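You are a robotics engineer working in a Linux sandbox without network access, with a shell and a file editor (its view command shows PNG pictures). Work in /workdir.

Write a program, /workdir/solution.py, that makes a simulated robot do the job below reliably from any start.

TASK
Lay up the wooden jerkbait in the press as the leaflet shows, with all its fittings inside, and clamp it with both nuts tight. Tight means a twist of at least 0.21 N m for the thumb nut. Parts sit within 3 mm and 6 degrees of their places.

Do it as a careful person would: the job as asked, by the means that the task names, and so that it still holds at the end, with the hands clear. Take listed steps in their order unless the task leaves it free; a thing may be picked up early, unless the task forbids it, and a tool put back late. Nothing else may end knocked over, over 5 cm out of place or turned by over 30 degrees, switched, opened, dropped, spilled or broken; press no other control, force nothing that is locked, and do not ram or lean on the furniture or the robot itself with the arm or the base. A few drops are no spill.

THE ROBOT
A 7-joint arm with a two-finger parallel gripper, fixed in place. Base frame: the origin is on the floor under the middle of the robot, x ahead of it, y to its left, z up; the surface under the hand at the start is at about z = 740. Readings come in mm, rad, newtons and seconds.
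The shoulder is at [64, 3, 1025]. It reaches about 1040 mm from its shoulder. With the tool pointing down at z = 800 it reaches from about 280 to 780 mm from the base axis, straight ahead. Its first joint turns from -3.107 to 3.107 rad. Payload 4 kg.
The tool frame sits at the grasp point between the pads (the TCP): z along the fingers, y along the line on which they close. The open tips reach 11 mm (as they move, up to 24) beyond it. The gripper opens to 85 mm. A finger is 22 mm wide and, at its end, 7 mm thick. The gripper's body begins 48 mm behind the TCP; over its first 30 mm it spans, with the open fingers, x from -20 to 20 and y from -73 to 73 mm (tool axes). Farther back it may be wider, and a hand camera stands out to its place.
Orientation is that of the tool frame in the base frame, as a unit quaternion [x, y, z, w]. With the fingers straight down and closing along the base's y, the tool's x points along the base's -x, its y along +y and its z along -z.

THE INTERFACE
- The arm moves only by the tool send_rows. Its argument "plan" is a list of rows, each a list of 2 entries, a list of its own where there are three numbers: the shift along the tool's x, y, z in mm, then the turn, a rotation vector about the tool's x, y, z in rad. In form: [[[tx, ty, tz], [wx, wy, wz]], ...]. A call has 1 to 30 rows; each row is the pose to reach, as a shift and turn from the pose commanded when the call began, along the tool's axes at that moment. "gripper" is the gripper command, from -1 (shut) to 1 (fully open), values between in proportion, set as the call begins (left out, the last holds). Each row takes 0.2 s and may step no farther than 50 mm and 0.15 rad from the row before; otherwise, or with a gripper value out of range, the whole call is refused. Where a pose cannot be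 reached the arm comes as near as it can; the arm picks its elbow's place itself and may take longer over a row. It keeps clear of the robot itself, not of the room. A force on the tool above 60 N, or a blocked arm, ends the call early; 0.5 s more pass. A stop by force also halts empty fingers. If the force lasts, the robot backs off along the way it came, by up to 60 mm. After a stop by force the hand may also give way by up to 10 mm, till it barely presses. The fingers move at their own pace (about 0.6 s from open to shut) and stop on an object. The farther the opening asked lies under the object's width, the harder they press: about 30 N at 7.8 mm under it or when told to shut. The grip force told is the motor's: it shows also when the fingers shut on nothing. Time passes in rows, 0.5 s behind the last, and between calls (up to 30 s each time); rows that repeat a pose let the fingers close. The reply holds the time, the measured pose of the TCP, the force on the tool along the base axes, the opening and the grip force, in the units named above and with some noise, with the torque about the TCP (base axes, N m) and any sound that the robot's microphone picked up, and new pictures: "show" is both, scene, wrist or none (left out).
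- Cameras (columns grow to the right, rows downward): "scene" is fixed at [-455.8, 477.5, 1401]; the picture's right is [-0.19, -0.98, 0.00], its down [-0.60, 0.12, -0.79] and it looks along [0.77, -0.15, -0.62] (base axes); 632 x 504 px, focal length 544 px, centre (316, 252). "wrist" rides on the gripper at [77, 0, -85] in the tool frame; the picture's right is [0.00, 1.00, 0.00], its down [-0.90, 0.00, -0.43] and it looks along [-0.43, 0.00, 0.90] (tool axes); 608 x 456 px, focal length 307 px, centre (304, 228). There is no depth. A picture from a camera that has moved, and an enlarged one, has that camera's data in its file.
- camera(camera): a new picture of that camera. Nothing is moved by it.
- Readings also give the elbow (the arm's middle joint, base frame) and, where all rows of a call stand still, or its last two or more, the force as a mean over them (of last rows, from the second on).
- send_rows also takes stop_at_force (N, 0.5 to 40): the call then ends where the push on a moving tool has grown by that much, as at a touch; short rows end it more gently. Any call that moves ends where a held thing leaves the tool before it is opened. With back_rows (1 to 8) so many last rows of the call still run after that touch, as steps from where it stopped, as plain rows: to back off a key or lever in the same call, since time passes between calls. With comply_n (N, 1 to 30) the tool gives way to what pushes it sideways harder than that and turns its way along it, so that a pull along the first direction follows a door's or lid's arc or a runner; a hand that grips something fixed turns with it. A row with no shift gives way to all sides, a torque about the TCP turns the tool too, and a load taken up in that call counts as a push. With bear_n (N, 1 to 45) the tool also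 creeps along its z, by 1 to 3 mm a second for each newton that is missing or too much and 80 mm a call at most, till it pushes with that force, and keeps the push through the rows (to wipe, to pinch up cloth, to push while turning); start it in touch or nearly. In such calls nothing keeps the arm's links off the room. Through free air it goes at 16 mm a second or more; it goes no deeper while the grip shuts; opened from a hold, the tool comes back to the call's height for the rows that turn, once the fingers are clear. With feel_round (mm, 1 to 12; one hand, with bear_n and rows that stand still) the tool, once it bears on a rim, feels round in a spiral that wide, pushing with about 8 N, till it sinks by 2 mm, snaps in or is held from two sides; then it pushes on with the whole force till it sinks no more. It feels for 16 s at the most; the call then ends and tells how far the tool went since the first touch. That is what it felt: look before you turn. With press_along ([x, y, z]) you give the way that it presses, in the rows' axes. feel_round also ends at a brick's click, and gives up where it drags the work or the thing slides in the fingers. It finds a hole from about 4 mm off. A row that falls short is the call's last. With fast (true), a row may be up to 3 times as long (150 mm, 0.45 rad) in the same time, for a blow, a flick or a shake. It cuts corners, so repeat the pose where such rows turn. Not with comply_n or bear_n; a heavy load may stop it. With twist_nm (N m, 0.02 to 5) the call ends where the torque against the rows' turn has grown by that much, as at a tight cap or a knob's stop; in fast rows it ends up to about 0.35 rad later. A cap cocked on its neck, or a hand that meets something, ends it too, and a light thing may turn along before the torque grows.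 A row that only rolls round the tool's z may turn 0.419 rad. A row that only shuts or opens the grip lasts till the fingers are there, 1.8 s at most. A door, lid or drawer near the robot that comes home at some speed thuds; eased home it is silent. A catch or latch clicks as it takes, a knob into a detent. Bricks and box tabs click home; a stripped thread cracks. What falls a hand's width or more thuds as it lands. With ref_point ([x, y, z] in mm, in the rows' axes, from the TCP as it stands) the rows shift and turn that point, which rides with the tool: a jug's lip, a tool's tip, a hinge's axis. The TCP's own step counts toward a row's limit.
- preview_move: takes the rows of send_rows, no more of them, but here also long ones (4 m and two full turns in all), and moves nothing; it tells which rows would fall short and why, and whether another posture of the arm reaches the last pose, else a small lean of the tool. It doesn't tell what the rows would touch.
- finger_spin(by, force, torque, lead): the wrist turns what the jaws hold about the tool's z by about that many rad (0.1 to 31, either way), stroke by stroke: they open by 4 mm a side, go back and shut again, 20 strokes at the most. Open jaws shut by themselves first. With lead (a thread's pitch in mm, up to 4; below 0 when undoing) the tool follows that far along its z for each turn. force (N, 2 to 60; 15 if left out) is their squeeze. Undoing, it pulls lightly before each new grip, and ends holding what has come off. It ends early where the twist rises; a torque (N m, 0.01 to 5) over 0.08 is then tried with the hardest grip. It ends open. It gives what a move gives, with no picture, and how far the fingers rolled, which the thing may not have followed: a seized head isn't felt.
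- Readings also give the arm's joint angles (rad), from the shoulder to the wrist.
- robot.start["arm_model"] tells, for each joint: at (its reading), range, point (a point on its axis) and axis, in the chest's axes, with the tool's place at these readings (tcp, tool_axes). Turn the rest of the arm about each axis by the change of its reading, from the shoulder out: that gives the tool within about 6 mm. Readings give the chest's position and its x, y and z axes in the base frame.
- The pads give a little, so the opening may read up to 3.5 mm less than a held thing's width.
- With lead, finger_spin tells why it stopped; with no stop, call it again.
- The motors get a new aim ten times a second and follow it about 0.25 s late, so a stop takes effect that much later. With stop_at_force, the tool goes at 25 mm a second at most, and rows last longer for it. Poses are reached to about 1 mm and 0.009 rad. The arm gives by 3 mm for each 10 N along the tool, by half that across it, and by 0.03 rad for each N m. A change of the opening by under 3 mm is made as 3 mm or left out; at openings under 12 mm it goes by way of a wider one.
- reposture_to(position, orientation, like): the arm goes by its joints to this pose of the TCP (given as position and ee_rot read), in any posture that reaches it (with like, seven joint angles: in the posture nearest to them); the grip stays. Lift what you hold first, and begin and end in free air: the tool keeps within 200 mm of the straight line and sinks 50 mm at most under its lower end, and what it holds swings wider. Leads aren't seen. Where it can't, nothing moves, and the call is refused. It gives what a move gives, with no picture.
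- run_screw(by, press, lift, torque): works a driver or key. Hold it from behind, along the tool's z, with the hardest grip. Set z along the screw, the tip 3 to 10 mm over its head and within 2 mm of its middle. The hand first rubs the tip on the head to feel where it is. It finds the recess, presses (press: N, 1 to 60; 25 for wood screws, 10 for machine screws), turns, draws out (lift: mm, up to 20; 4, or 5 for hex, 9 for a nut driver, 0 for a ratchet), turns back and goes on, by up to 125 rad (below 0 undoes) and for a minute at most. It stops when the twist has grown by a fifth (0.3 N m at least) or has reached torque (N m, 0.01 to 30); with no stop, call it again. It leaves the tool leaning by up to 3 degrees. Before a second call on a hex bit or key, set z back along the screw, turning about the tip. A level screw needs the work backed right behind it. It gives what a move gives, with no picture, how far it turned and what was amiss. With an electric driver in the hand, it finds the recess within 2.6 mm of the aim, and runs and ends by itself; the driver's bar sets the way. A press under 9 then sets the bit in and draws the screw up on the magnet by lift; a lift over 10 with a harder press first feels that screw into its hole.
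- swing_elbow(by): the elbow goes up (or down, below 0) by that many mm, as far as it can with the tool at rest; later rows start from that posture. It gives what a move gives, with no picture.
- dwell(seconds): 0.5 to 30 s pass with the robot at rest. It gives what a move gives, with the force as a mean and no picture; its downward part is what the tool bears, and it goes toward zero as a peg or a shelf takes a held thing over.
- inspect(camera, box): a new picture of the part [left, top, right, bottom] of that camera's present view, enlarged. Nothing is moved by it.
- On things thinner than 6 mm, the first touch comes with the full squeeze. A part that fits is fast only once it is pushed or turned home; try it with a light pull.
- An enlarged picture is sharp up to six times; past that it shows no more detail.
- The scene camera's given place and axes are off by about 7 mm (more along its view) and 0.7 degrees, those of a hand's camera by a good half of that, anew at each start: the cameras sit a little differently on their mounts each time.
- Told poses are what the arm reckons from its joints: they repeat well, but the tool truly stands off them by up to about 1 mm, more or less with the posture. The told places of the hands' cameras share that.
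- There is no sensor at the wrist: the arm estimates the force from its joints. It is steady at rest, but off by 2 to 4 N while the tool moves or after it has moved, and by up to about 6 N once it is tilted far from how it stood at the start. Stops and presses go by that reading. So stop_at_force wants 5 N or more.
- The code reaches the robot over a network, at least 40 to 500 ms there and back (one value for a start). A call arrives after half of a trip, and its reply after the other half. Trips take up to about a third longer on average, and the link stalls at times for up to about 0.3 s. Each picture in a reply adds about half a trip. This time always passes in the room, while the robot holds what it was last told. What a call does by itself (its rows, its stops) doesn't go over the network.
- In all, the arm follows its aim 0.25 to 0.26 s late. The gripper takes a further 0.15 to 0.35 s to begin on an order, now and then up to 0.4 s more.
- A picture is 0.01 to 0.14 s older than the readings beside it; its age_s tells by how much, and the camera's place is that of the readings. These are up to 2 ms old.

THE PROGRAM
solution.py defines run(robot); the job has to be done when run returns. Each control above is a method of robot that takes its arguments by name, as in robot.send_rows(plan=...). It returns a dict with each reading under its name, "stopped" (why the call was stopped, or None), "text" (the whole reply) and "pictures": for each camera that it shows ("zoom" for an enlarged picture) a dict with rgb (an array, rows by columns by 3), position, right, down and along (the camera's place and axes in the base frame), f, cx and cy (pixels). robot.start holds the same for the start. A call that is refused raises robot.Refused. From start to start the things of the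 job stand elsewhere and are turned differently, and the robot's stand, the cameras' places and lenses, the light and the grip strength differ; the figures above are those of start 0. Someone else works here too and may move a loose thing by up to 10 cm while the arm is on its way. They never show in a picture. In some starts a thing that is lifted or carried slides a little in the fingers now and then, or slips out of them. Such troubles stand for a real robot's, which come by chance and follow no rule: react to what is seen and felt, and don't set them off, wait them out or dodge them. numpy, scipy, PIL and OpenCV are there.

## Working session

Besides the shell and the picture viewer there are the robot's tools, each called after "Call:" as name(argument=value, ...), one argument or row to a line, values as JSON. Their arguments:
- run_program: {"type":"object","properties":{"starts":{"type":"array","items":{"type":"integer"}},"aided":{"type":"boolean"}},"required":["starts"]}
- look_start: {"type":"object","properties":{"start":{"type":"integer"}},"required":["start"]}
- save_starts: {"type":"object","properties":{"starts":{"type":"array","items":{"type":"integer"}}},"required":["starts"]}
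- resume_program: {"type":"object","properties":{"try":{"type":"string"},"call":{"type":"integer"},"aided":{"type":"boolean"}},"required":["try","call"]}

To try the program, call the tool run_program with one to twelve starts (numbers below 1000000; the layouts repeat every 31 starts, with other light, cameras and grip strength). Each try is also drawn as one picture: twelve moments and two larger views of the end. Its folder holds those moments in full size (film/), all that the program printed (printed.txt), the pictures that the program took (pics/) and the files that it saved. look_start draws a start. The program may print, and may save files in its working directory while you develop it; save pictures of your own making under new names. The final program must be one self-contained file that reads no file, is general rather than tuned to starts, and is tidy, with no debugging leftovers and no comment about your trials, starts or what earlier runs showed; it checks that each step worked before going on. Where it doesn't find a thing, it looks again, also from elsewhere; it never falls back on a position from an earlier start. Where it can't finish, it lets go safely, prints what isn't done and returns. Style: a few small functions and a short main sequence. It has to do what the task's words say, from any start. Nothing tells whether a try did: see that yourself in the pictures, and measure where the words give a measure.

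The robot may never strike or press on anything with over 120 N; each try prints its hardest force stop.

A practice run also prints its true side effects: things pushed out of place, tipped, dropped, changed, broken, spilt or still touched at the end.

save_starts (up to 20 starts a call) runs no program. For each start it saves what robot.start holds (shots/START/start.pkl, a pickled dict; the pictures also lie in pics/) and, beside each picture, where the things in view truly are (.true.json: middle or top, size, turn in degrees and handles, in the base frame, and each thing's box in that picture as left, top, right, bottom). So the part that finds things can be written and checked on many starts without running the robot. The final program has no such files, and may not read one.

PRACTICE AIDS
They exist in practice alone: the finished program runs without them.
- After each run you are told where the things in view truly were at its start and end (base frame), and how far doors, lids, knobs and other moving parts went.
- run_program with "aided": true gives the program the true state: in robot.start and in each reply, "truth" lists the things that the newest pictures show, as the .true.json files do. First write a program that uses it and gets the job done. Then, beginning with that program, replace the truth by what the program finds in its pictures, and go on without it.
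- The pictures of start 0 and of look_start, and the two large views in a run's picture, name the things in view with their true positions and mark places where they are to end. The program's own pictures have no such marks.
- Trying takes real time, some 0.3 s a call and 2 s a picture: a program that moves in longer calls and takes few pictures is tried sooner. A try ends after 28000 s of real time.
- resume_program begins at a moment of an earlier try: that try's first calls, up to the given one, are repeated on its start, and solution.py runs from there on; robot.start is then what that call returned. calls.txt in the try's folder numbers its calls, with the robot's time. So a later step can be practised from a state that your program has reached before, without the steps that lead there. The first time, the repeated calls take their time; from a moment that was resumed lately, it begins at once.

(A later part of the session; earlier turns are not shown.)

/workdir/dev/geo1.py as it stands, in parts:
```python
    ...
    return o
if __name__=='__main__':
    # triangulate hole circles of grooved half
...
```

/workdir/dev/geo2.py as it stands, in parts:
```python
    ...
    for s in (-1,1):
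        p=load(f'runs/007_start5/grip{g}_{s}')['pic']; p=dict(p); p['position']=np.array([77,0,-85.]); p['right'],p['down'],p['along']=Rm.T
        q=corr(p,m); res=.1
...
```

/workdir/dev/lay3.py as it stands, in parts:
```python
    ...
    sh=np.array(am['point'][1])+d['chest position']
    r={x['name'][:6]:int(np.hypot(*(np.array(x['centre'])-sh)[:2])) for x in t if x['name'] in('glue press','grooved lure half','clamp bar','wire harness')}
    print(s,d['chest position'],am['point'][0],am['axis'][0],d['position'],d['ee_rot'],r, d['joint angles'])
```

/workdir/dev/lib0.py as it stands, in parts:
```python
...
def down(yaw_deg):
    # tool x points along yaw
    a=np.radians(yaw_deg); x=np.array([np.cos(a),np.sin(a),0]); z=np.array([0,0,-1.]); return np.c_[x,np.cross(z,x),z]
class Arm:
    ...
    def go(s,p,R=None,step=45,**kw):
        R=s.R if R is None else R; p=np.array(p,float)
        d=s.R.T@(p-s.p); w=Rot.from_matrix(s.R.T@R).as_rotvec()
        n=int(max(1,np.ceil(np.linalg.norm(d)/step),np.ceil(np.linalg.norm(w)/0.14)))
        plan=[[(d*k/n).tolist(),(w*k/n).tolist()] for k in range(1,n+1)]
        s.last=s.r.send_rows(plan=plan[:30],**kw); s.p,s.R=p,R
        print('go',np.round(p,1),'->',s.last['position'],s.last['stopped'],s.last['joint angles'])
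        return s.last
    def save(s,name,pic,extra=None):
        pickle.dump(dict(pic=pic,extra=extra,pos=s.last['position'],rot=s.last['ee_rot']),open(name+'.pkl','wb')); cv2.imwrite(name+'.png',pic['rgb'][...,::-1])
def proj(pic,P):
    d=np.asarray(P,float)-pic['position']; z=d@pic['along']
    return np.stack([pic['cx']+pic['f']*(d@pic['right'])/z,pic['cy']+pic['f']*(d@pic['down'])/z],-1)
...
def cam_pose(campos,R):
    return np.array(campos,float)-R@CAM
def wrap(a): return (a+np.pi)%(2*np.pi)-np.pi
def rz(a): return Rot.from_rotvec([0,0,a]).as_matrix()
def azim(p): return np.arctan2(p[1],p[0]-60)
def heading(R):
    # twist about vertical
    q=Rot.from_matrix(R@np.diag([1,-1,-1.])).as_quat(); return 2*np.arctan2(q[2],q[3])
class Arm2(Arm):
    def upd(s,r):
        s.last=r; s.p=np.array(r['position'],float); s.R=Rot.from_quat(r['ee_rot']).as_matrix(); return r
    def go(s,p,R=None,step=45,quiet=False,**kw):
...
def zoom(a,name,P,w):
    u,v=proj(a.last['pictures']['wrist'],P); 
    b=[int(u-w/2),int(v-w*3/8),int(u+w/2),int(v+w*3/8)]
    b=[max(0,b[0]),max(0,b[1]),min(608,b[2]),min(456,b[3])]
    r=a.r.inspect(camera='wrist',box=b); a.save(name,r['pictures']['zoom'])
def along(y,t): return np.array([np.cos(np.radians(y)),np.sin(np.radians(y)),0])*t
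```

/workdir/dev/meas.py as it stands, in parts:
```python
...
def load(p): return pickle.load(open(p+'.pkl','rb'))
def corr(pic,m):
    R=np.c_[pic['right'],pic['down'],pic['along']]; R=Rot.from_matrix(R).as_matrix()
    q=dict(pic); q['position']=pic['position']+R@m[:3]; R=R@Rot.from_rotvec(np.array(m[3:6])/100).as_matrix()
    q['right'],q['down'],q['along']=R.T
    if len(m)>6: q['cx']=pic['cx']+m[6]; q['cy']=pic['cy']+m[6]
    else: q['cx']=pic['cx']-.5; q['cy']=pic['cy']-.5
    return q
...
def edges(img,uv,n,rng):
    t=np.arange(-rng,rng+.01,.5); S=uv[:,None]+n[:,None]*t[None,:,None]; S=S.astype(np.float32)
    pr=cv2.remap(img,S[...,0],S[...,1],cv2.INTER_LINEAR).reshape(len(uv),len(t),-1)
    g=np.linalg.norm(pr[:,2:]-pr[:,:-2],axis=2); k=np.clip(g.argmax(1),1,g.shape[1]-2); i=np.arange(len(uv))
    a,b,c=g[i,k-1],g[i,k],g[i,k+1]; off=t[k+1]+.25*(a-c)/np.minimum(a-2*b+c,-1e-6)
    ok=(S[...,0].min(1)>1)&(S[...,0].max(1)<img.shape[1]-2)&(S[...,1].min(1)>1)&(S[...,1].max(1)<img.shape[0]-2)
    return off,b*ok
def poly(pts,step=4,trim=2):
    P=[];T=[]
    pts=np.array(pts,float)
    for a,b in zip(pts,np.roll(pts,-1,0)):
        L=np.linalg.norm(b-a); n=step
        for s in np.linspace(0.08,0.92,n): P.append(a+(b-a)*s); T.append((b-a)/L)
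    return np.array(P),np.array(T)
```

View /workdir/dev/t1.png

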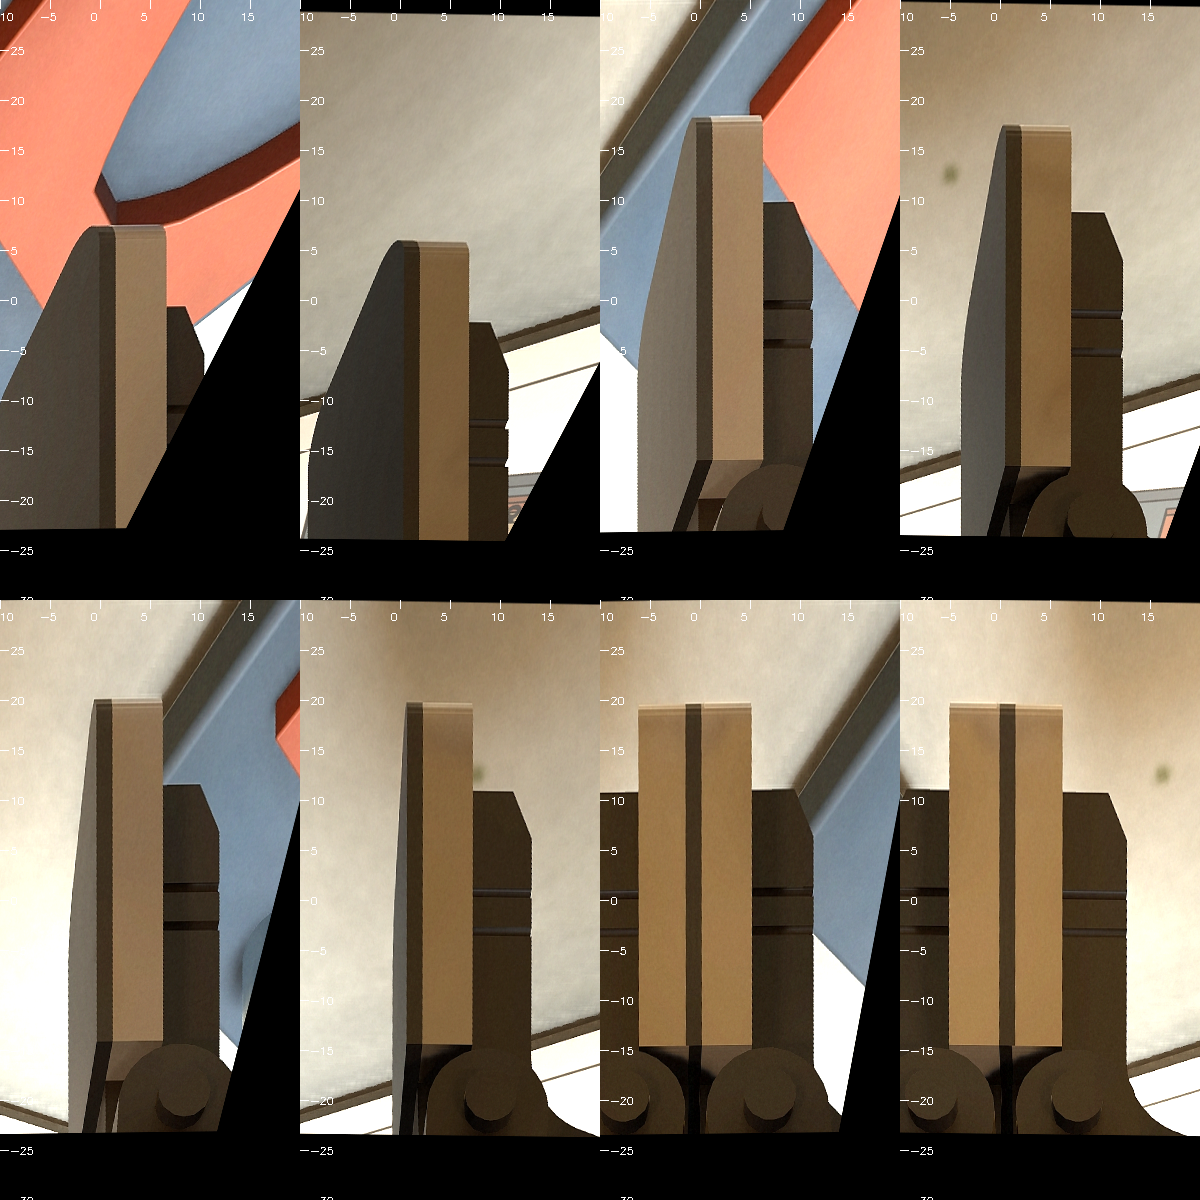

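```bash
cd /workdir && cat > solution.py <<'E'
import sys; sys.path.insert(0,'/workdir/dev')
from lib0 import *
def run(robot):
    a=Arm2(robot)
    T={t['name']:t for t in robot.start['truth']}
    def repo(p,R):
        az=azim(p)
        a.upd(robot.reposture_to(position=list(map(float,p)),orientation=Rot.from_matrix(R).as_quat().tolist(),like=[az,0.4,0,1.5,0,1.3,float(wrap(heading(R)-az))]))
    c=np.array(T['glue press']['centre']); c[2]=760; yaw=T['glue press']['yaw']; az=np.degrees(azim(c))
    pickle.dump(T,open('T.pkl','wb'))
    repo([c[0]-50,c[1]-50,1000],down(az))
    def look(name,P,yaw,dist,ws,t=0.44,off=0):
        R=down(yaw)@Rot.from_rotvec([0,t,0]).as_matrix()
        ax=R@np.array([-0.43,0,0.903])
        r=a.go(cam_pose(np.array(P)+off-dist*ax,R),R,quiet=True); 
        a.upd(robot.send_rows(plan=[[[0,0,0],[0,0,0]]],show='wrist')); a.save(name,a.last['pictures']['wrist'])
        for k,(d,w) in enumerate(ws): zoom(a,f'{name}_{k}',np.array(P)+d,w)
    e=along(yaw,1)
    for i,(h,t,d,off) in enumerate([(110,0.44,300,0),(110,0,300,0),(0,0,330,along(az+90,70)),(0,0,330,along(az+90,-70)),(0,0.44,230,along(az,-40)),(0,0.44,400,0),(-110,0,300,0),(-110,0.44,300,0)]):
        look(f'p{i}',c,az+h,d,[(e*85,230),(-e*85,230)],t,off)
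    g=np.array(T['grooved lure half']['centre'])
    repo(g+along(az,80)+[0,0,130],down(az+20))
    for g in [1,0,-0.6,0.5,1.0]:
        a.upd(robot.send_rows(plan=[[[0,0,0],[0,0,0]]],gripper=g,show='wrist')); a.save(f'grip{g}',a.last['pictures']['wrist'],a.last['grip_width'])
        w=a.last['grip_width']
        for s in (-1,1):
            zoom(a,f'grip{g}_{s}',a.p+a.R@[0,s*(w/2+3),0],160)
    R=down(az+50); repo(c+[0,0,150],R); a.go(c+[0,0,110],R,quiet=True)
    def err(p,R): return np.round(np.r_[R.T@(a.p-p),Rot.from_matrix(R.T@a.R).as_rotvec()*1000],1)
    p=c+[0,0,110]
    for name,d,w in [('up',[0,0,-8],[0,0,0]),('diag',[3,3,-8],[.01,.01,.02])]:
        for k in range(5):
            dd=a.R.T@(p-a.p); ww=Rot.from_matrix(a.R.T@R).as_rotvec()
            a.upd(robot.send_rows(plan=[[(dd+d).tolist(),(ww+w).tolist()]]*2+[[dd.tolist(),ww.tolist()]]*2)); print(name,err(p,R))
    for k in range(6):
        a.go(p+[20,10,30] if k==0 else p,R,quiet=True); print('plain',err(p,R))
E
```

```text
(no output)
```

Call:
run_program(
  starts=[5,2,14,19],
  aided=true,
)

```text
start 5: the program ran to its end; ended at 72 s after 67 calls; force stops 0; side effects: none; picture: runs/008_start5/film.png
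truly, at the start (base frame, mm): glue press middle [475.0, 323.0, 777.0], turned -124.0 degrees; grooved lure half middle [193.0, 453.0, 757.0], turned -59.0 degrees; wire harness middle [325.0, 531.0, 762.0], turned -59.0 degrees; large lead weight middle [729.0, 138.0, 759.0], turned -85.0 degrees; medium lead weight middle [547.0, 161.0, 759.0], turned -112.0 degrees; small lead weight middle [646.0, 137.0, 759.0], turned -155.0 degrees; red rattle middle [689.0, 135.0, 759.0], turned 93.0 degrees; beech dowel middle [663.0, 225.0, 753.0], turned -8.0 degrees; beech dowel middle [587.0, 179.0, 753.0], turned 166.0 degrees; plain lure half middle [262.0, 494.0, 757.0], turned -59.0 degrees; clamp bar middle [712.0, 36.0, 763.0], turned 44.0 degrees; thumb nut middle [638.0, 186.0, 757.0], turned -46.0 degrees; thumb nut middle [690.0, 77.0, 757.0], turned -34.0 degrees; weights board middle [650.0, 101.0, 747.0], turned -46.0 degrees
truly, at the end (base frame, mm): glue press middle [475.0, 323.0, 777.0], turned -124.0 degrees; grooved lure half middle [193.0, 453.0, 757.0], turned -59.0 degrees; wire harness middle [325.0, 531.0, 762.0], turned -59.0 degrees; large lead weight middle [729.0, 138.0, 759.0], turned -85.0 degrees; medium lead weight middle [547.0, 161.0, 759.0], turned -112.0 degrees; small lead weight middle [646.0, 137.0, 759.0], turned -155.0 degrees; red rattle middle [689.0, 135.0, 759.0], turned 93.0 degrees; beech dowel middle [663.0, 225.0, 753.0], turned -8.0 degrees; beech dowel middle [587.0, 179.0, 753.0], turned 166.0 degrees; plain lure half middle [262.0, 494.0, 757.0], turned -59.0 degrees; clamp bar middle [712.0, 36.0, 763.0], turned 44.0 degrees; thumb nut middle [638.0, 186.0, 757.0], turned -46.0 degrees; thumb nut middle [690.0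, 77.0, 757.0], turned -34.0 degrees; jerkbait leaflet middle [664.0, 560.0, 873.0], turned -51.0 degrees; jerkbait board middle [266.0, 496.0, 750.0], turned -59.0 degrees; weights board middle [650.0, 101.0, 747.0], turned -46.0 degrees
up [ 0.7  0.2  0.3  1.3 -4.3 -2.8]
up [-0.6 -0.2  0.   1.3 -4.3 -2.8]
up [ 0.3 -0.4  0.1  1.5  7.   2.8]
up [-0.1  0.5 -0.1 -5.7  0.1  2.8]
up [ 0.1  0.1  0.1  8.5 -0.2  2.8]
diag [-0.6 -0.2  0.1 -5.7  0.1 -8.5]
diag [-0.1  0.1 -0.1  8.5 -0.2  2.8]
diag [ 0.5  0.2 -0.5 -2.8  0.1  0. ]
diag [-0.1  0.1  1.   0.1  5.7 -2.8]
diag [-0.3  0.  -0.7 -0.1 -2.8  2.8]
plain [ 11.1  18.7 -29.2   1.3  -4.3   2.8]
plain [ 0.5  0.7 -1.  -8.4  3.  -8.5]
plain [-0.3  0.2  0.6 -1.5 -4.2  2.8]
plain [ 0.1 -0.1  0.6  5.7  2.7  2.8]
plain [ 0.1 -0.4  0.  -1.5 -4.2  2.8]
plain [-0.  -0.3 -0.4  5.7  2.7 -5.6]

start 2: the program ran to its end; ended at 72 s after 67 calls; force stops 0; side effects: none; picture: runs/008_start2/film.png
truly, at the start (base frame, mm): glue press middle [330.0, 357.0, 777.0], turned 29.0 degrees; grooved lure half middle [78.0, 528.0, 757.0], turned -51.0 degrees; wire harness middle [197.0, 623.0, 762.0], turned -51.0 degrees; large lead weight middle [576.0, -9.0, 761.0], turned -46.0 degrees; medium lead weight middle [546.0, 146.0, 759.0], turned 118.0 degrees; small lead weight middle [465.0, 96.0, 759.0], turned -106.0 degrees; red rattle middle [614.0, 93.0, 759.0], turned 132.0 degrees; beech dowel middle [620.0, 138.0, 759.0], turned 127.0 degrees; beech dowel middle [711.0, 109.0, 759.0], turned -42.0 degrees; plain lure half middle [141.0, 578.0, 757.0], turned -51.0 degrees; clamp bar middle [644.0, -30.0, 763.0], turned 42.0 degrees; thumb nut middle [662.0, 107.0, 757.0], turned -132.0 degrees; thumb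 nut middle [643.0, 189.0, 757.0], turned -107.0 degrees; jerkbait board middle [144.0, 581.0, 750.0], turned -51.0 degrees; jerkbait leaflet middle [606.0, 588.0, 873.0], turned -56.0 degrees
truly, at the end (base frame, mm): glue press middle [330.0, 357.0, 777.0], turned 29.0 degrees; grooved lure half middle [78.0, 528.0, 757.0], turned -51.0 degrees; wire harness middle [197.0, 623.0, 762.0], turned -51.0 degrees; large lead weight middle [576.0, -9.0, 761.0], turned -46.0 degrees; medium lead weight middle [546.0, 146.0, 759.0], turned 118.0 degrees; small lead weight middle [465.0, 96.0, 759.0], turned -106.0 degrees; red rattle middle [614.0, 93.0, 759.0], turned 132.0 degrees; beech dowel middle [620.0, 138.0, 759.0], turned 127.0 degrees; beech dowel middle [711.0, 109.0, 759.0], turned -42.0 degrees; plain lure half middle [141.0, 578.0, 757.0], turned -51.0 degrees; clamp bar middle [644.0, -30.0, 763.0], turned 42.0 degrees; thumb nut middle [662.0, 107.0, 757.0], turned -132.0 degrees; thumb nut middle [643.0, 189.0, 757.0], turned -107.0 degrees; jerkbait board middle [144.0, 581.0, 750.0], turned -51.0 degrees; jerkbait leaflet middle [606.0, 588.0, 873.0], turned -56.0 degrees; weights board middle [613.0, 75.0, 747.0], turned -46.0 degrees
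up [ 0.4 -0.1  0.7  2.8  0.3 -7.4]
up [ 0.  -0.1 -0.5 -6.9 -2.2  1.3]
up [-0.1  0.3  0.3  2.8  0.3  1.3]
up [ 0.   0.  -0.1  2.8  0.3  1.3]
up [-0.1  0.2  0.1 -5.3 -3.4  1.3]
diag [ 0.1 -1.  -0.1  1.2  1.6 -3. ]
diag [0.4 0.1 0.  4.1 1.9 1.3]
diag [-0.4  0.6  0.  -5.6 -0.6 -0.2]
diag [-0.2 -0.1  0.   4.1  1.9 -0.2]
diag [ 0.1  0.1 -0.2 -5.6 -0.6 -1.5]
plain [  5.4  20.9 -29.7   4.1   1.9  -3. ]
plain [ 0.2  1.3 -0.6 -4.1 -1.9 -0.2]
plain [ 0.5  0.   0.6 -1.2 -1.6 -0.2]
plain [-0.8 -0.3 -0.8  7.2 -0.6 -0.2]
plain [ 0.1 -0.3  0.5 -1.2 -1.6 -0.2]
plain [ 0.2 -0.3  0.3 -1.2 -1.6 -0.2]

start 14: the program ran to its end; ended at 84 s after 67 calls; force stops 0; side effects: none; picture: runs/008_start14/film.png
truly, at the start (base frame, mm): glue press middle [400.0, 390.0, 777.0], turned -115.0 degrees; grooved lure half middle [172.0, 492.0, 757.0], turned -43.0 degrees; wire harness middle [275.0, 603.0, 762.0], turned -43.0 degrees; large lead weight middle [745.0, 181.0, 759.0], turned 68.0 degrees; medium lead weight middle [621.0, 196.0, 759.0], turned -26.0 degrees; small lead weight middle [696.0, 190.0, 759.0], turned -138.0 degrees; red rattle middle [636.0, 277.0, 759.0], turned 112.0 degrees; beech dowel middle [533.0, 169.0, 759.0], turned -54.0 degrees; beech dowel middle [516.0, 138.0, 759.0], turned -92.0 degrees; plain lure half middle [226.0, 550.0, 757.0], turned -43.0 degrees; clamp bar middle [716.0, 46.0, 759.0], turned 129.0 degrees; thumb nut middle [653.0, 228.0, 757.0], turned -46.0 degrees; thumb nut middle [706.0, 149.0, 757.0], turned 48.0 degrees; jerkbait board middle [229.0, 554.0, 750.0], turned -43.0 degrees
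truly, at the end (base frame, mm): glue press middle [400.0, 390.0, 777.0], turned -115.0 degrees; grooved lure half middle [172.0, 492.0, 757.0], turned -43.0 degrees; wire harness middle [275.0, 603.0, 762.0], turned -43.0 degrees; large lead weight middle [745.0, 181.0, 759.0], turned 68.0 degrees; medium lead weight middle [621.0, 196.0, 759.0], turned -26.0 degrees; small lead weight middle [696.0, 190.0, 759.0], turned -138.0 degrees; red rattle middle [636.0, 277.0, 759.0], turned 112.0 degrees; beech dowel middle [533.0, 169.0, 759.0], turned -54.0 degrees; beech dowel middle [516.0, 138.0, 759.0], turned -92.0 degrees; plain lure half middle [226.0, 550.0, 757.0], turned -43.0 degrees; clamp bar middle [716.0, 46.0, 759.0], turned 129.0 degrees; thumb nut middle [653.0, 228.0, 757.0], turned -46.0 degrees; thumb nut middle [706.0, 149.0, 757.0], turned 48.0 degrees; jerkbait board middle [229.0, 554.0, 750.0], turned -43.0 degrees; jerkbait leaflet middle [704.0, 497.0, 873.0], turned -44.0 degrees; weights board middle [665.0, 142.0, 747.0], turned -46.0 degrees
up [ 0.2 -0.7 -0.4 -1.5  1.3  2.8]
up [-0.3  0.4  0.  -1.5  1.3 -5.7]
up [ 0.1 -0.2  0.2 -2.8 -0.2  2.8]
up [-0.4  0.1  0.1  7.2 -0.9 -0.1]
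up [ 0.3  0.  -0.3 -5.6 -0.4 -0.1]
diag [ 0.4 -0.3 -0.2  2.8  0.2 -1.6]
diag [-0.4  0.1 -0.3  1.3  1.5 -0.1]
diag [ 0.5 -0.   0.4  1.3  1.5 -0.1]
diag [-0.4 -0.1  0.2 -0.2  2.8 -0.1]
diag [ 0.   0.5 -0.2 -2.4 -5.9 -1.6]
plain [  6.6  21.2 -30.    4.1   1.7  -1.6]
plain [ 0.4  0.6 -0.6 -7.2  0.9  5.6]
plain [-0.7 -0.3  1.1  7.2 -0.9 -2.9]
plain [ 0.6 -0.  -0.5 -5.6 -0.4 -2.9]
plain [-0.5  0.1  0.2  2.4  5.9  5.6]
plain [-0.1 -0.9  0.2 -0.9 -7.2 -2.9]

start 19: the program ran to its end; ended at 85 s after 67 calls; force stops 0; side effects: none; picture: runs/008_start19/film.png
truly, at the start (base frame, mm): glue press middle [381.0, 325.0, 777.0], turned 146.0 degrees; grooved lure half middle [81.0, 479.0, 757.0], turned -47.0 degrees; wire harness middle [193.0, 582.0, 762.0], turned -47.0 degrees; large lead weight middle [492.0, 133.0, 759.0], turned 57.0 degrees; medium lead weight middle [639.0, 197.0, 759.0], turned 175.0 degrees; small lead weight middle [615.0, 124.0, 759.0], turned -62.0 degrees; red rattle middle [570.0, 186.0, 759.0], turned -105.0 degrees; beech dowel middle [739.0, 116.0, 759.0], turned -39.0 degrees; beech dowel middle [572.0, -17.0, 758.0], turned -82.0 degrees; plain lure half middle [139.0, 533.0, 757.0], turned -47.0 degrees; clamp bar middle [680.0, 23.0, 763.0], turned 40.0 degrees; thumb nut middle [601.0, 226.0, 757.0], turned -6.0 degrees; thumb nut middle [683.0, 155.0, 757.0], turned 41.0 degrees; jerkbait board middle [143.0, 536.0, 750.0], turned -47.0 degrees
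truly, at the end (base frame, mm): glue press middle [381.0, 325.0, 777.0], turned 146.0 degrees; grooved lure half middle [81.0, 479.0, 757.0], turned -47.0 degrees; wire harness middle [193.0, 582.0, 762.0], turned -47.0 degrees; large lead weight middle [492.0, 133.0, 759.0], turned 57.0 degrees; medium lead weight middle [639.0, 197.0, 759.0], turned 175.0 degrees; small lead weight middle [615.0, 124.0, 759.0], turned -62.0 degrees; red rattle middle [570.0, 186.0, 759.0], turned -105.0 degrees; beech dowel middle [739.0, 116.0, 759.0], turned -39.0 degrees; beech dowel middle [572.0, -17.0, 758.0], turned -82.0 degrees; plain lure half middle [139.0, 533.0, 757.0], turned -47.0 degrees; clamp bar middle [680.0, 23.0, 763.0], turned 40.0 degrees; thumb nut middle [601.0, 226.0, 757.0], turned -6.0 degrees; thumb nut middle [683.0, 155.0, 757.0], turned 41.0 degrees; jerkbait leaflet middle [658.0, 490.0, 873.0], turned -43.0 degrees; jerkbait board middle [143.0, 536.0, 750.0], turned -47.0 degrees; weights board middle [622.0, 92.0, 747.0], turned -50.0 degrees
up [ 0.3 -0.4  0.2  1.5 -1.3 -1.3]
up [-0.3  0.6  0.1  1.5 -1.3 -1.3]
up [ 0.3 -0.3 -0.3  1.5 -1.3 -1.3]
up [-0.3  0.1  0.   1.1  7.1 -1.3]
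up [ 0.5 -0.6  0.5 -6.9 -4.6 -1.3]
diag [ 0.3  0.2 -0.8  7.1 -1.1  5.7]
diag [-0.5  0.1  0.6 -4.3  1.2  1.5]
diag [-0.1  0.6 -0.5  2.6  5.8 -1.3]
diag [-0.2 -0.5  0.5 -6.7 -7.4 -1.3]
diag [ 0.2  0.   0.   4.2  1.6 -1.3]
plain [  7.7  20.8 -30.9  -2.8  -0.1  -1.3]
plain [ 0.8  0.3  1.  -1.6  4.2  7.2]
plain [-0.7 -0.4 -0.3  3.1 -5.5 -2.8]
plain [ 0.   0.   0.3 -0.3  5.7 -2.8]
plain [ 0.2  0.1 -0.6  1.6 -4.2 -2.8]
plain [-0.1 -0.   0.3 -0.3  5.7  7.2]
```

```bash
ls /workdir/runs
```

```text
002_start1
004_start5
005_start5
006_start5
007_start5
008_start14
008_start19
008_start2
008_start5
```

```bash
cd /workdir && cat > solution.py <<'E'
import sys; sys.path.insert(0,'/workdir/dev')
from lib0 import *
def run(robot):
    np.set_printoptions(suppress=True,linewidth=150)
    a=Arm2(robot)
    def repo(p,R):
        az=azim(p)
        a.upd(robot.reposture_to(position=list(map(float,p)),orientation=Rot.from_matrix(R).as_quat().tolist(),like=[az,0.4,0,1.5,0,1.3,float(wrap(heading(R)-az))]))
    p=np.array([450,350,900.]); R=down(90)
    repo(p,R); 
    out=[]
    def err(): return np.round(np.r_[R.T@(a.p-p),Rot.from_matrix(R.T@a.R).as_rotvec()*1000],1)
    Z=[0,0,0]
    def do(name,plan,**kw):
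        a.upd(robot.send_rows(plan=plan,**kw)); out.append(f'{name} {err()}')
    for k in range(4): do('same',[[[0,0,-8],Z]]*2+[[Z,Z]]*2)
    for k in range(3): do('slow',[[[0,0,-8],Z]]*2+[[[0,0,-8+i],Z] for i in range(9)])
    for k in range(10): do('x.25',[[[.25,0,0],Z]])
    for k in range(10): do('-x.25',[[[-.25,0,0],Z]])
    for k in range(10): do('y.25',[[[0,.25,0],Z]])
    for k in range(10): do('-y.25',[[[0,-.25,0],Z]])
    for k in range(6): do('z1',[[[0,0,1],Z]])
    for k in range(6): do('rx2',[[Z,[.002,0,0]]])
    open('log.txt','w').write('\n'.join(out))
E
cat > dev/cal2.py <<'E'
from meas import *
np.set_printoptions(suppress=True,linewidth=160)
for s in (5,2):
  B=[]
  for n in [f'p{i}' for i in range(8)]+['p0_0','p0_1','p1_0','p1_1']:
    d=load(f'runs/008_start{s}/{n}'); p0=d['pic']
    Rc=Rot.from_matrix(np.c_[p0['right'],p0['down'],p0['along']]).as_matrix()
    B.append(Rc.T@(np.array(d['pos'])-p0['position']))
  print(np.round(B,2).T)
E
python3 dev/cal2.py
```

```text
[[  0.48   0.54  -0.19  -0.21  -0.37  -0.17  -0.47  -0.24   0.47   0.47   0.54   0.54]
 [ 32.85  32.56  32.15  32.28  32.54  32.28  33.47  33.49  32.83  32.82  32.61  32.61]
 [110.11 110.12 109.65 109.56 110.2  109.93 110.18 109.97 110.21 110.21 110.03 110.03]]
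[[  0.57   0.39   0.6    0.85   0.41   0.62  -0.87  -0.81   0.56   0.57   0.4    0.41]
 [ 33.71  33.53  32.15  32.05  32.18  32.23  32.25  32.4   33.7   33.69  33.54  33.55]
 [110.13 110.57 110.25 109.86 110.27 110.39 109.86 110.24 110.14 110.14 110.56 110.56]]
```

Call:
run_program(
  starts=[5],
  aided=true,
)

```text
start 5: the program ran to its end; ended at 64 s after 60 calls; force stops 0; side effects: none; picture: runs/009_start5/film.png
truly, at the start (base frame, mm): glue press middle [475.0, 323.0, 777.0], turned -124.0 degrees; grooved lure half middle [193.0, 453.0, 757.0], turned -59.0 degrees; wire harness middle [325.0, 531.0, 762.0], turned -59.0 degrees; large lead weight middle [729.0, 138.0, 759.0], turned -85.0 degrees; medium lead weight middle [547.0, 161.0, 759.0], turned -112.0 degrees; small lead weight middle [646.0, 137.0, 759.0], turned -155.0 degrees; red rattle middle [689.0, 135.0, 759.0], turned 93.0 degrees; beech dowel middle [663.0, 225.0, 753.0], turned -8.0 degrees; beech dowel middle [587.0, 179.0, 753.0], turned 166.0 degrees; plain lure half middle [262.0, 494.0, 757.0], turned -59.0 degrees; clamp bar middle [712.0, 36.0, 763.0], turned 44.0 degrees; thumb nut middle [638.0, 186.0, 757.0], turned -46.0 degrees; thumb nut middle [690.0, 77.0, 757.0], turned -34.0 degrees; weights board middle [650.0, 101.0, 747.0], turned -46.0 degrees
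truly, at the end (base frame, mm): glue press middle [475.0, 323.0, 777.0], turned -124.0 degrees; grooved lure half middle [193.0, 453.0, 757.0], turned -59.0 degrees; wire harness middle [325.0, 531.0, 762.0], turned -59.0 degrees; large lead weight middle [729.0, 138.0, 759.0], turned -85.0 degrees; medium lead weight middle [547.0, 161.0, 759.0], turned -112.0 degrees; small lead weight middle [646.0, 137.0, 759.0], turned -155.0 degrees; red rattle middle [689.0, 135.0, 759.0], turned 93.0 degrees; beech dowel middle [663.0, 225.0, 753.0], turned -8.0 degrees; beech dowel middle [587.0, 179.0, 753.0], turned 166.0 degrees; plain lure half middle [262.0, 494.0, 757.0], turned -59.0 degrees; clamp bar middle [712.0, 36.0, 763.0], turned 44.0 degrees; thumb nut middle [638.0, 186.0, 757.0], turned -46.0 degrees; thumb nut middle [690.0, 77.0, 757.0], turned -34.0 degrees; jerkbait board middle [266.0, 496.0, 750.0], turned -59.0 degrees; jerkbait leaflet middle [664.0, 560.0, 873.0], turned -51.0 degrees; weights board middle [650.0, 101.0, 747.0], turned -46.0 degrees
```

```bash
cd /workdir; cat runs/009_start5/log.txt | paste - - | column -t -s$'\t'
```

```text
bash: column: command not found
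```

```bash
cd /workdir; cat runs/009_start5/log.txt | tr -s ' ' | paste - - 
```

```text
same [ 0.2 -0. 0.3 1.4 -1.4 -1.4]	same [-0. -0.2 0.5 1.4 -1.4 -1.4]
same [ 0.3 -0. 0.5 1.4 -1.4 -1.4]	same [-0. -0.3 0.2 1.4 -1.4 -1.4]
slow [ 0.4 0.3 -0.4 1.4 -1.4 -1.4]	slow [ 0.2 0.3 -0.3 1.4 -1.4 -1.4]
slow [ 0. 0.1 0. 1.4 -1.4 -1.4]	x.25 [ 0. 0.1 -0.2 1.4 -1.4 -1.4]
x.25 [ 0. 0.1 -0.2 1.4 -1.4 -1.4]	x.25 [-0.1 0.1 -0.1 1.4 -1.4 -1.4]
x.25 [ 0. 0.1 -0.2 1.4 -1.4 -1.4]	x.25 [ 1.7 -0. -0.1 1.4 -1.4 -1.4]
x.25 [ 1.6 0.1 -0.1 1.4 -1.4 -1.4]	x.25 [ 1.6 0.1 -0.2 1.4 -1.4 -1.4]
x.25 [ 1.6 0.1 -0.2 1.4 -1.4 -1.4]	x.25 [ 1.6 0.1 -0.2 1.4 -1.4 -1.4]
x.25 [ 1.6 0.1 -0.2 1.4 -1.4 -1.4]	-x.25 [ 1.6 0.1 -0.2 1.4 -1.4 -1.4]
-x.25 [ 1.6 0.1 -0.2 1.4 -1.4 -1.4]	-x.25 [ 1.6 0.1 -0.2 1.4 -1.4 -1.4]
-x.25 [ 1.6 0.1 -0.2 1.4 -1.4 -1.4]	-x.25 [ 1.6 0.1 -0.2 1.4 -1.4 -1.4]
-x.25 [ 1.5 0.1 -0.2 1.4 -1.4 -1.4]	-x.25 [ 0.7 -0. -0.2 1.4 -1.4 -1.4]
-x.25 [ 0.9 -0.3 0.2 1.4 -1.4 -1.4]	-x.25 [ 0.9 -0.3 0.2 1.4 -1.4 -1.4]
-x.25 [ 0.1 0.7 0. 1.4 -1.4 -1.4]	y.25 [ 0.2 0.5 0. 1.4 -1.4 -1.4]
y.25 [ 0.1 0.6 0. 1.4 -1.4 -1.4]	y.25 [ 0.2 0.5 0. 1.4 -1.4 -1.4]
y.25 [ 0.1 0.6 0. 1.4 -1.4 -1.4]	y.25 [ 0.2 0.5 0. 1.4 -1.4 -1.4]
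y.25 [ 0.2 0.6 0. 1.4 -1.4 -1.4]	y.25 [-0.4 1.5 0. 1.4 -1.4 -1.4]
y.25 [-0.1 2. 0.2 1.4 -1.4 -1.4]	y.25 [-0.1 2. 0.3 1.4 -1.4 -1.4]
y.25 [ 0. 2. 0.2 1.4 -1.4 -1.4]	-y.25 [ 0. 2. 0.2 1.4 -1.4 -1.4]
-y.25 [-0.1 2. 0.2 1.4 -1.4 -1.4]	-y.25 [-0.1 2. 0.2 1.4 -1.4 -1.4]
-y.25 [-0.1 2. 0.2 1.4 -1.4 -1.4]	-y.25 [-0.5 1.3 0.2 1.4 -1.4 -1.4]
-y.25 [ 0.2 0.5 0. 1.4 -1.4 -1.4]	-y.25 [ 0.2 0.6 0. 1.4 -1.4 -1.4]
-y.25 [ 0.2 0.6 0. 1.4 -1.4 -1.4]	-y.25 [ 0.2 0.6 0. 1.4 -1.4 -1.4]
-y.25 [ 0.2 0.6 0. 1.4 -1.4 -1.4]	z1 [-0.4 -0.1 1.1 1.4 -1.4 -1.4]
z1 [-0.3 -0.1 1.8 1.4 -1.4 -1.4]	z1 [ 0.3 0.6 2.9 4.2 -1.4 -1.4]
z1 [ 0.1 0.8 3.9 1.4 -1.4 -1.4]	z1 [ 0.2 0.7 5.2 4.2 -1.4 -1.4]
z1 [ 0. 0.4 6.4 1.4 -1.4 -1.4]	rx2 [ 0.1 0.4 6.3 1.4 -1.4 -1.4]
rx2 [ 0.1 0.4 6.3 1.4 -1.4 -1.4]	rx2 [ 0. 0.4 6.3 1.4 -1.4 -1.4]
rx2 [ 0.1 0.4 6.3 1.4 -1.4 -1.4]	rx2 [ 0.1 0.5 6.2 8.5 2.8 -1.4]
rx2 [ 0. 0.5 6.3 8.5 2.8 -1.4]	
```

```bash
cd /workdir && cat > solution.py <<'E'
import sys; sys.path.insert(0,'/workdir/dev')
from lib0 import *
def run(robot):
    np.set_printoptions(suppress=True,linewidth=150)
    a=Arm2(robot); rng=np.random.default_rng(0)
    def repo(p,R):
        az=azim(p)
        a.upd(robot.reposture_to(position=list(map(float,p)),orientation=Rot.from_matrix(R).as_quat().tolist(),like=[az,0.4,0,1.5,0,1.3,float(wrap(heading(R)-az))]))
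    p0=np.array([450,350,900.]); R0=down(70)
    repo(p0,R0); cp,cR=p0.copy(),R0.copy()
    out=[]
    def do(poses,**kw):
        nonlocal cp,cR
        a.upd(robot.send_rows(plan=[[(cR.T@(p-cp)).tolist(),Rot.from_matrix(cR.T@R).as_rotvec().tolist()] for p,R in poses],**kw)); cp,cR=poses[-1]
        return np.r_[cR.T@(a.p-cp),Rot.from_matrix(cR.T@a.R).as_rotvec()*1000]
    def rv(w): return Rot.from_rotvec(w).as_matrix()
    def test(name,f,n=12,**kw):
        E=[]
        for k in range(n):
            p=p0+rng.normal(0,1,3); R=R0@rv(rng.normal(0,.006,3))
            E.append(do(f(p,R),**kw))
        out.append(f'{name:10s} mean {np.mean(E,0).round(2)} sd {np.std(E,0).round(2)}')
    U=np.array([0,0,1.])
    test('direct',lambda p,R:[(p,R)])
    test('up3',lambda p,R:[(p+3*U,R),(p,R)])
    test('up3hold',lambda p,R:[(p+3*U,R)]*2+[(p,R)]*2)
    test('up8',lambda p,R:[(p+8*U,R)]*2+[(p,R)]*2)
    test('up8rz.05',lambda p,R:[(p+8*U,R@rv([0,0,.05]))]*2+[(p,R)]*2)
    test('up8rall',lambda p,R:[(p+8*U,R@rv([.03,.03,.03]))]*2+[(p,R)]*2)
    test('up8slow',lambda p,R:[(p+8*U,R)]*2+[(p+k*U,R) for k in (6,4,2,0)])
    test('up20',lambda p,R:[(p+20*U,R@rv([.1,0,.1]))]*2+[(p,R)]*4)
    test('stopf',lambda p,R:[(p+8*U,R)]*2+[(p,R)]*2,stop_at_force=8)
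    open('log.txt','w').write('\n'.join(out))
E
```

```text
(no output)
```

Call:
run_program(
  starts=[5],
  aided=true,
)

```text
start 5: the program crashed; ended at 125 s after 90 calls; force stops 0; side effects: none; picture: runs/010_start5/film.png
truly, at the start (base frame, mm): glue press middle [475.0, 323.0, 777.0], turned -124.0 degrees; grooved lure half middle [193.0, 453.0, 757.0], turned -59.0 degrees; wire harness middle [325.0, 531.0, 762.0], turned -59.0 degrees; large lead weight middle [729.0, 138.0, 759.0], turned -85.0 degrees; medium lead weight middle [547.0, 161.0, 759.0], turned -112.0 degrees; small lead weight middle [646.0, 137.0, 759.0], turned -155.0 degrees; red rattle middle [689.0, 135.0, 759.0], turned 93.0 degrees; beech dowel middle [663.0, 225.0, 753.0], turned -8.0 degrees; beech dowel middle [587.0, 179.0, 753.0], turned 166.0 degrees; plain lure half middle [262.0, 494.0, 757.0], turned -59.0 degrees; clamp bar middle [712.0, 36.0, 763.0], turned 44.0 degrees; thumb nut middle [638.0, 186.0, 757.0], turned -46.0 degrees; thumb nut middle [690.0, 77.0, 757.0], turned -34.0 degrees; weights board middle [650.0, 101.0, 747.0], turned -46.0 degrees
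truly, at the end (base frame, mm): glue press middle [475.0, 323.0, 777.0], turned -124.0 degrees; grooved lure half middle [193.0, 453.0, 757.0], turned -59.0 degrees; wire harness middle [325.0, 531.0, 762.0], turned -59.0 degrees; large lead weight middle [729.0, 138.0, 759.0], turned -85.0 degrees; medium lead weight middle [547.0, 161.0, 759.0], turned -112.0 degrees; small lead weight middle [646.0, 137.0, 759.0], turned -155.0 degrees; red rattle middle [689.0, 135.0, 759.0], turned 93.0 degrees; beech dowel middle [663.0, 225.0, 753.0], turned -8.0 degrees; beech dowel middle [587.0, 179.0, 753.0], turned 166.0 degrees; plain lure half middle [262.0, 494.0, 757.0], turned -59.0 degrees; clamp bar middle [712.0, 36.0, 763.0], turned 44.0 degrees; thumb nut middle [638.0, 186.0, 757.0], turned -46.0 degrees; thumb nut middle [690.0, 77.0, 757.0], turned -34.0 degrees; jerkbait board middle [266.0, 496.0, 750.0], turned -59.0 degrees; jerkbait leaflet middle [664.0, 560.0, 873.0], turned -51.0 degrees; weights board middle [650.0, 101.0, 747.0], turned -46.0 degrees
Traceback (most recent call last):
  File "solution.py", line 31, in run
    test('up20',lambda p,R:[(p+20*U,R@rv([.1,0,.1]))]*2+[(p,R)]*4)
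    ~~~~^^^^^^^^^^^^^^^^^^^^^^^^^^^^^^^^^^^^^^^^^^^^^^^^^^^^^^^^^^
  File "solution.py", line 21, in test
    E.append(do(f(p,R),**kw))
             ~~^^^^^^^^^^^^^
  File "solution.py", line 14, in do
    a.upd(robot.send_rows(plan=[[(cR.T@(p-cp)).tolist(),Rot.from_matrix(cR.T@R).as_rotvec().tolist()] for p,R in poses],**kw)); cp,cR=poses[-1]
          ~~~~~~~~~~~~~~~^^^^^^^^^^^^^^^^^^^^^^^^^^^^^^^^^^^^^^^^^^^^^^^^^^^^^^^^^^^^^^^^^^^^^^^^^^^^^^^^^^^^^^^^^^^^^^^^^^^^
Refused: row 1 steps farther than a row can; nothing moved
```

```bash
cd /workdir; cat runs/010_start5/log.txt | tr -s ' '
```

```text
cat: runs/010_start5/log.txt: No such file or directory
```

```bash
cd /workdir && sed -i 's/rv(\[.1,0,.1\])/rv([.07,0,.07])/' solution.py
cat > dev/cal3.py <<'E'
from meas import *
np.set_printoptions(suppress=True,linewidth=170)
A0=np.radians(25.45); RM=np.array([[0,-np.cos(A0),-np.sin(A0)],[1,0,0],[0,-np.sin(A0),np.cos(A0)]])
def incam(pic,m):
    p=dict(pic); p['position']=np.array([77,0,-85.]); p['right'],p['down'],p['along']=RM.T
    return corr(p,m)
def inworld(d,m):
    p=dict(d['pic']); Rc=Rot.from_matrix(np.c_[p['right'],p['down'],p['along']]).as_matrix(); Rt=Rc@RM.T
    p['position']=np.array(d['pos'])+Rt@[77,0,-85.]
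    return corr(p,m)
def fing(w,s,G):
    T0,c,gap,sil,th,top,r=G
    T=T0-57.15+np.sqrt(57.15**2-(w/2-c)**2); y=w/2+gap
    segs=[((11,y+th,T-12),(11,y+th,T-6)),((11,y+sil,T-35),(11,y+sil,T-7)),((11,y+2.2,T-top),(11,y+6.2,T-top)),((-11,y,T-25),(-11,y,T-7)),
          ((11-r+r*.846,y+1,T-r+r*.533),(11-r+r*.846,y+6,T-r+r*.533)),((6,y,T),(-6,y,T))]
    P=[];D=[]
    for a,b in segs:
        a=np.array(a)*[1,s,1];b=np.array(b)*[1,s,1]
        for t in np.linspace(0,1,10): P.append(a+(b-a)*t); D.append((b-a)/np.linalg.norm(b-a))
    return np.array(P),np.array(D)
def rect(x):
    P,T=poly([(-115,-36,x[3]),(115,-36,x[3]),(115,36,x[3]),(-115,36,x[3])],30); R=rz(x[2]/100); return P@R.T+[x[0],x[1],0],T@R.T
def seek(q,im,P,T,rng):
    uv=proj(q,P); t=proj(q,P+T)-uv; n=np.c_[-t[:,1],t[:,0]]; n/=np.linalg.norm(n,axis=1)[:,None]
    off,s=edges(im,uv,n,rng); return s,uv+n*off[:,None],n
S=[5,2,14,19]; D={}
for s in S:
    pr=[load(f'runs/008_start{s}/p{i}_{k}') for i in range(8) for k in range(2)]
    for d in pr:
        im=cv2.GaussianBlur(d['pic']['rgb'].astype(np.float32),(0,0),.8); d['im']=(im[...,0]-im[...,2])/(im.sum(2)+10)*255
    fg=[]
    for g in [1,0,-0.6,0.5,1.0]:
        for k in (-1,1):
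            d=load(f'runs/008_start{s}/grip{g}_{k}'); d['w']=load(f'runs/008_start{s}/grip{g}')['extra']; d['s']=k
            d['im']=np.sqrt(cv2.GaussianBlur(d['pic']['rgb'].astype(np.float32),(0,0),.8))*16; fg.append(d)
    D[s]=(pr,fg,pickle.load(open(f'runs/008_start{s}/T.pkl','rb'))['glue press'])
def pobs(s,m,x,rng):
    P,T=rect(x); o=[]
    for d in D[s][0]:
        q=inworld(d,m); st,e,n=seek(q,d['im'],P,T,rng); hid=((q['position']-P)*np.cross(T,[0,0,1])).sum(1)<0
        o.append(((st>8)&(hid|(rng>8)),e,n))
    return o
def pres(s,m,x,o):
    P,T=rect(x); return np.concatenate([((proj(inworld(d,m),P)-e)*n).sum(1)[ok] for d,(ok,e,n) in zip(D[s][0],o)])
def fobs(s,m,G,rng):
    o=[]
    for d in D[s][1]:
        st,e,n=seek(incam(d['pic'],m),d['im'],*fing(d['w'],d['s'],G),rng); o.append((st>3,e,n))
    return o
def fres(s,m,G,o): return np.concatenate([((proj(incam(d['pic'],m),fing(d['w'],d['s'],G)[0])-e)*n).sum(1)[ok] for d,(ok,e,n) in zip(D[s][1],o)])
if __name__=='__main__':
  G=np.array([23.6,6,0,1.6,6.7,37.5,5]); M={};X={}
  for s in S:
    t=D[s][2]; v=np.r_[np.zeros(6),t['centre'][:2],np.radians(t['yaw'])*100,763]
    for rng in [30,15,8,5,4]:
        o=pobs(s,v[:6],v[6:],rng); r=least_squares(lambda v:np.r_[pres(s,v[:6],v[6:],o),v[:6]*.1],v,loss='soft_l1',f_scale=.5); v=r.x
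    print(s,'press only',v.round(2),np.degrees(v[8]/100).round(2),t['centre'],t['yaw'],np.median(abs(r.fun)).round(2)); M[s]=v[:6]; X[s]=v[6:]
    m=M[s].copy()
    for rng in [14,8,5,4,3]:
        o=fobs(s,m,G,rng); r=least_squares(lambda m:fres(s,m,G,o),m,loss='cauchy',f_scale=rng/6); m=r.x
    print('  fingers only',m.round(2),np.median(abs(r.fun)).round(2)); M[s]=m
  v=np.r_[G,np.concatenate([np.r_[M[s],X[s]] for s in S])]
  for rng in [8,5,4,3]:
    O=[(pobs(s,v[7+10*i:13+10*i],v[13+10*i:17+10*i],max(rng,5)),fobs(s,v[7+10*i:13+10*i],v[:7],rng)) for i,s in enumerate(S)]
    f=lambda v:np.concatenate([np.r_[pres(s,v[7+10*i:13+10*i],v[13+10*i:17+10*i],O[i][0]),fres(s,v[7+10*i:13+10*i],v[:7],O[i][1])] for i,s in enumerate(S)])
    r=least_squares(f,v,loss='soft_l1',f_scale=.5,max_nfev=8); v=r.x
  print('G',v[:7].round(2)); G=v[:7]
  for i,s in enumerate(S):
    print(s,'joint',v[7+10*i:17+10*i].round(2),np.degrees(v[15+10*i]/100).round(2)); m=v[7+10*i:13+10*i]
    for rng in [4,3]:
        o=fobs(s,m,G,rng); r=least_squares(lambda m:fres(s,m,G,o),m,loss='cauchy',f_scale=.5); m=r.x
    print('  fingers only',m.round(2),np.median(abs(r.fun)).round(2))
  np.save('dev/joint.npy',v)
E
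time python3 dev/cal3.py
```

```text
5 press only [   3.22   -2.83   -0.71   -0.09    0.56   -0.17  475.01  322.41 -216.34  762.58] -123.96 [475.0, 323.0, 777.0] -124.0 0.25
  fingers only [ 2.81 -2.15 -0.79 -0.06  0.73 -0.3 ] 0.44
2 press only [  3.36  -1.55  -0.85   0.13   0.16  -0.01 329.82 357.03  51.24 761.54] 29.36 [330.0, 357.0, 777.0] 29.0 0.32
  fingers only [ 3.68 -1.53 -2.3  -0.05 -0.01  0.12] 0.64
14 press only [   2.27    0.71    4.63   -0.31   -0.59   -0.2   399.57  389.6  -201.21  761.86] -115.29 [400.0, 390.0, 777.0] -115.0 0.23
  fingers only [ 2.62  1.23  3.98 -0.3  -0.71  0.07] 0.47
19 press only [ -3.11  -0.47   2.39  -0.26   0.14  -0.52 380.   324.59 255.54 761.39] 146.41 [381.0, 325.0, 777.0] 146.0 0.21
  fingers only [-2.64  0.09  1.14 -0.32 -0.06 -0.37] 0.5
G [24.78  5.83  0.08  1.54  6.55 37.56  5.03]
5 joint [   2.93   -2.52    0.06    0.03    0.65   -0.23  475.    322.44 -216.27  761.97] -123.91
  fingers only [ 2.85 -2.55  0.07  0.    0.71 -0.27] 0.33
2 joint [  3.51  -1.97  -1.45  -0.02   0.12   0.06 329.81 357.03  51.15 762.04] 29.3
  fingers only [ 3.55 -1.94 -1.47  0.01  0.09  0.08] 0.39
14 joint [   2.59    0.79    4.82   -0.28   -0.68    0.03  399.59  389.59 -201.44  761.69] -115.42
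  fingers only [ 2.61  0.79  4.81 -0.27 -0.7   0.06] 0.27
19 joint [ -2.77  -0.25   2.03  -0.21   0.04  -0.41 380.02 324.59 255.43 761.68] 146.35
  fingers only [-2.71 -0.3   2.03 -0.26  0.01 -0.38] 0.52
real	0m39.167s
user	0m43.437s
sys	0m0.511s
```

Call:
run_program(
  starts=[5],
  aided=true,
)

```text
start 5: the program ran to its end; ended at 158 s after 109 calls; force stops 0; side effects: none; picture: runs/011_start5/film.png
truly, at the start (base frame, mm): glue press middle [475.0, 323.0, 777.0], turned -124.0 degrees; grooved lure half middle [193.0, 453.0, 757.0], turned -59.0 degrees; wire harness middle [325.0, 531.0, 762.0], turned -59.0 degrees; large lead weight middle [729.0, 138.0, 759.0], turned -85.0 degrees; medium lead weight middle [547.0, 161.0, 759.0], turned -112.0 degrees; small lead weight middle [646.0, 137.0, 759.0], turned -155.0 degrees; red rattle middle [689.0, 135.0, 759.0], turned 93.0 degrees; beech dowel middle [663.0, 225.0, 753.0], turned -8.0 degrees; beech dowel middle [587.0, 179.0, 753.0], turned 166.0 degrees; plain lure half middle [262.0, 494.0, 757.0], turned -59.0 degrees; clamp bar middle [712.0, 36.0, 763.0], turned 44.0 degrees; thumb nut middle [638.0, 186.0, 757.0], turned -46.0 degrees; thumb nut middle [690.0, 77.0, 757.0], turned -34.0 degrees; weights board middle [650.0, 101.0, 747.0], turned -46.0 degrees
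truly, at the end (base frame, mm): glue press middle [475.0, 323.0, 777.0], turned -124.0 degrees; grooved lure half middle [193.0, 453.0, 757.0], turned -59.0 degrees; wire harness middle [325.0, 531.0, 762.0], turned -59.0 degrees; large lead weight middle [729.0, 138.0, 759.0], turned -85.0 degrees; medium lead weight middle [547.0, 161.0, 759.0], turned -112.0 degrees; small lead weight middle [646.0, 137.0, 759.0], turned -155.0 degrees; red rattle middle [689.0, 135.0, 759.0], turned 93.0 degrees; beech dowel middle [663.0, 225.0, 753.0], turned -8.0 degrees; beech dowel middle [587.0, 179.0, 753.0], turned 166.0 degrees; plain lure half middle [262.0, 494.0, 757.0], turned -59.0 degrees; clamp bar middle [712.0, 36.0, 763.0], turned 44.0 degrees; thumb nut middle [638.0, 186.0, 757.0], turned -46.0 degrees; thumb nut middle [690.0, 77.0, 757.0], turned -34.0 degrees; jerkbait board middle [266.0, 496.0, 750.0], turned -59.0 degrees; jerkbait leaflet middle [664.0, 560.0, 873.0], turned -51.0 degrees; weights board middle [650.0, 101.0, 747.0], turned -46.0 degrees
```

```bash
cd /workdir; cat runs/011_start5/log.txt | tr -s ' '
```

```text
direct mean [ 0.05 0.09 0.14 0.43 -1.56 0.57] sd [0.25 0.35 0.32 2.59 2.12 2.41]
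up3 mean [ 0.15 -0.07 -0.14 -0.57 0.55 0.32] sd [0.28 0.32 0.24 2.16 2.69 2.45]
up3hold mean [-0.07 -0.05 -0.06 0.5 1.08 0.07] sd [0.24 0.31 0.24 2.34 2.26 3.03]
up8 mean [ 0.09 -0.12 -0.11 -0.63 0.26 0.38] sd [0.17 0.3 0.25 2.66 1.68 1.94]
up8rz.05 mean [ 0.01 0.01 -0.19 0.12 -0.29 -0.17] sd [0.22 0.24 0.24 1.43 2.58 1.42]
up8rall mean [ 0.07 0.05 -0.25 -0.25 1.77 0.01] sd [0.36 0.22 0.31 1.83 2.09 2.34]
up8slow mean [-0.14 0.07 -0.22 -0.42 1.59 0.64] sd [0.32 0.24 0.29 2.72 2.02 2.07]
up20 mean [-0.1 -0.12 -0.52 0.71 0.16 -0.1 ] sd [0.25 0.23 0.23 2.2 2.25 1.44]
stopf mean [-0.25 0.06 -0.28 -0.02 -0.83 0.69] sd [0.23 0.28 0.25 2.7 2.68 2.79]
```

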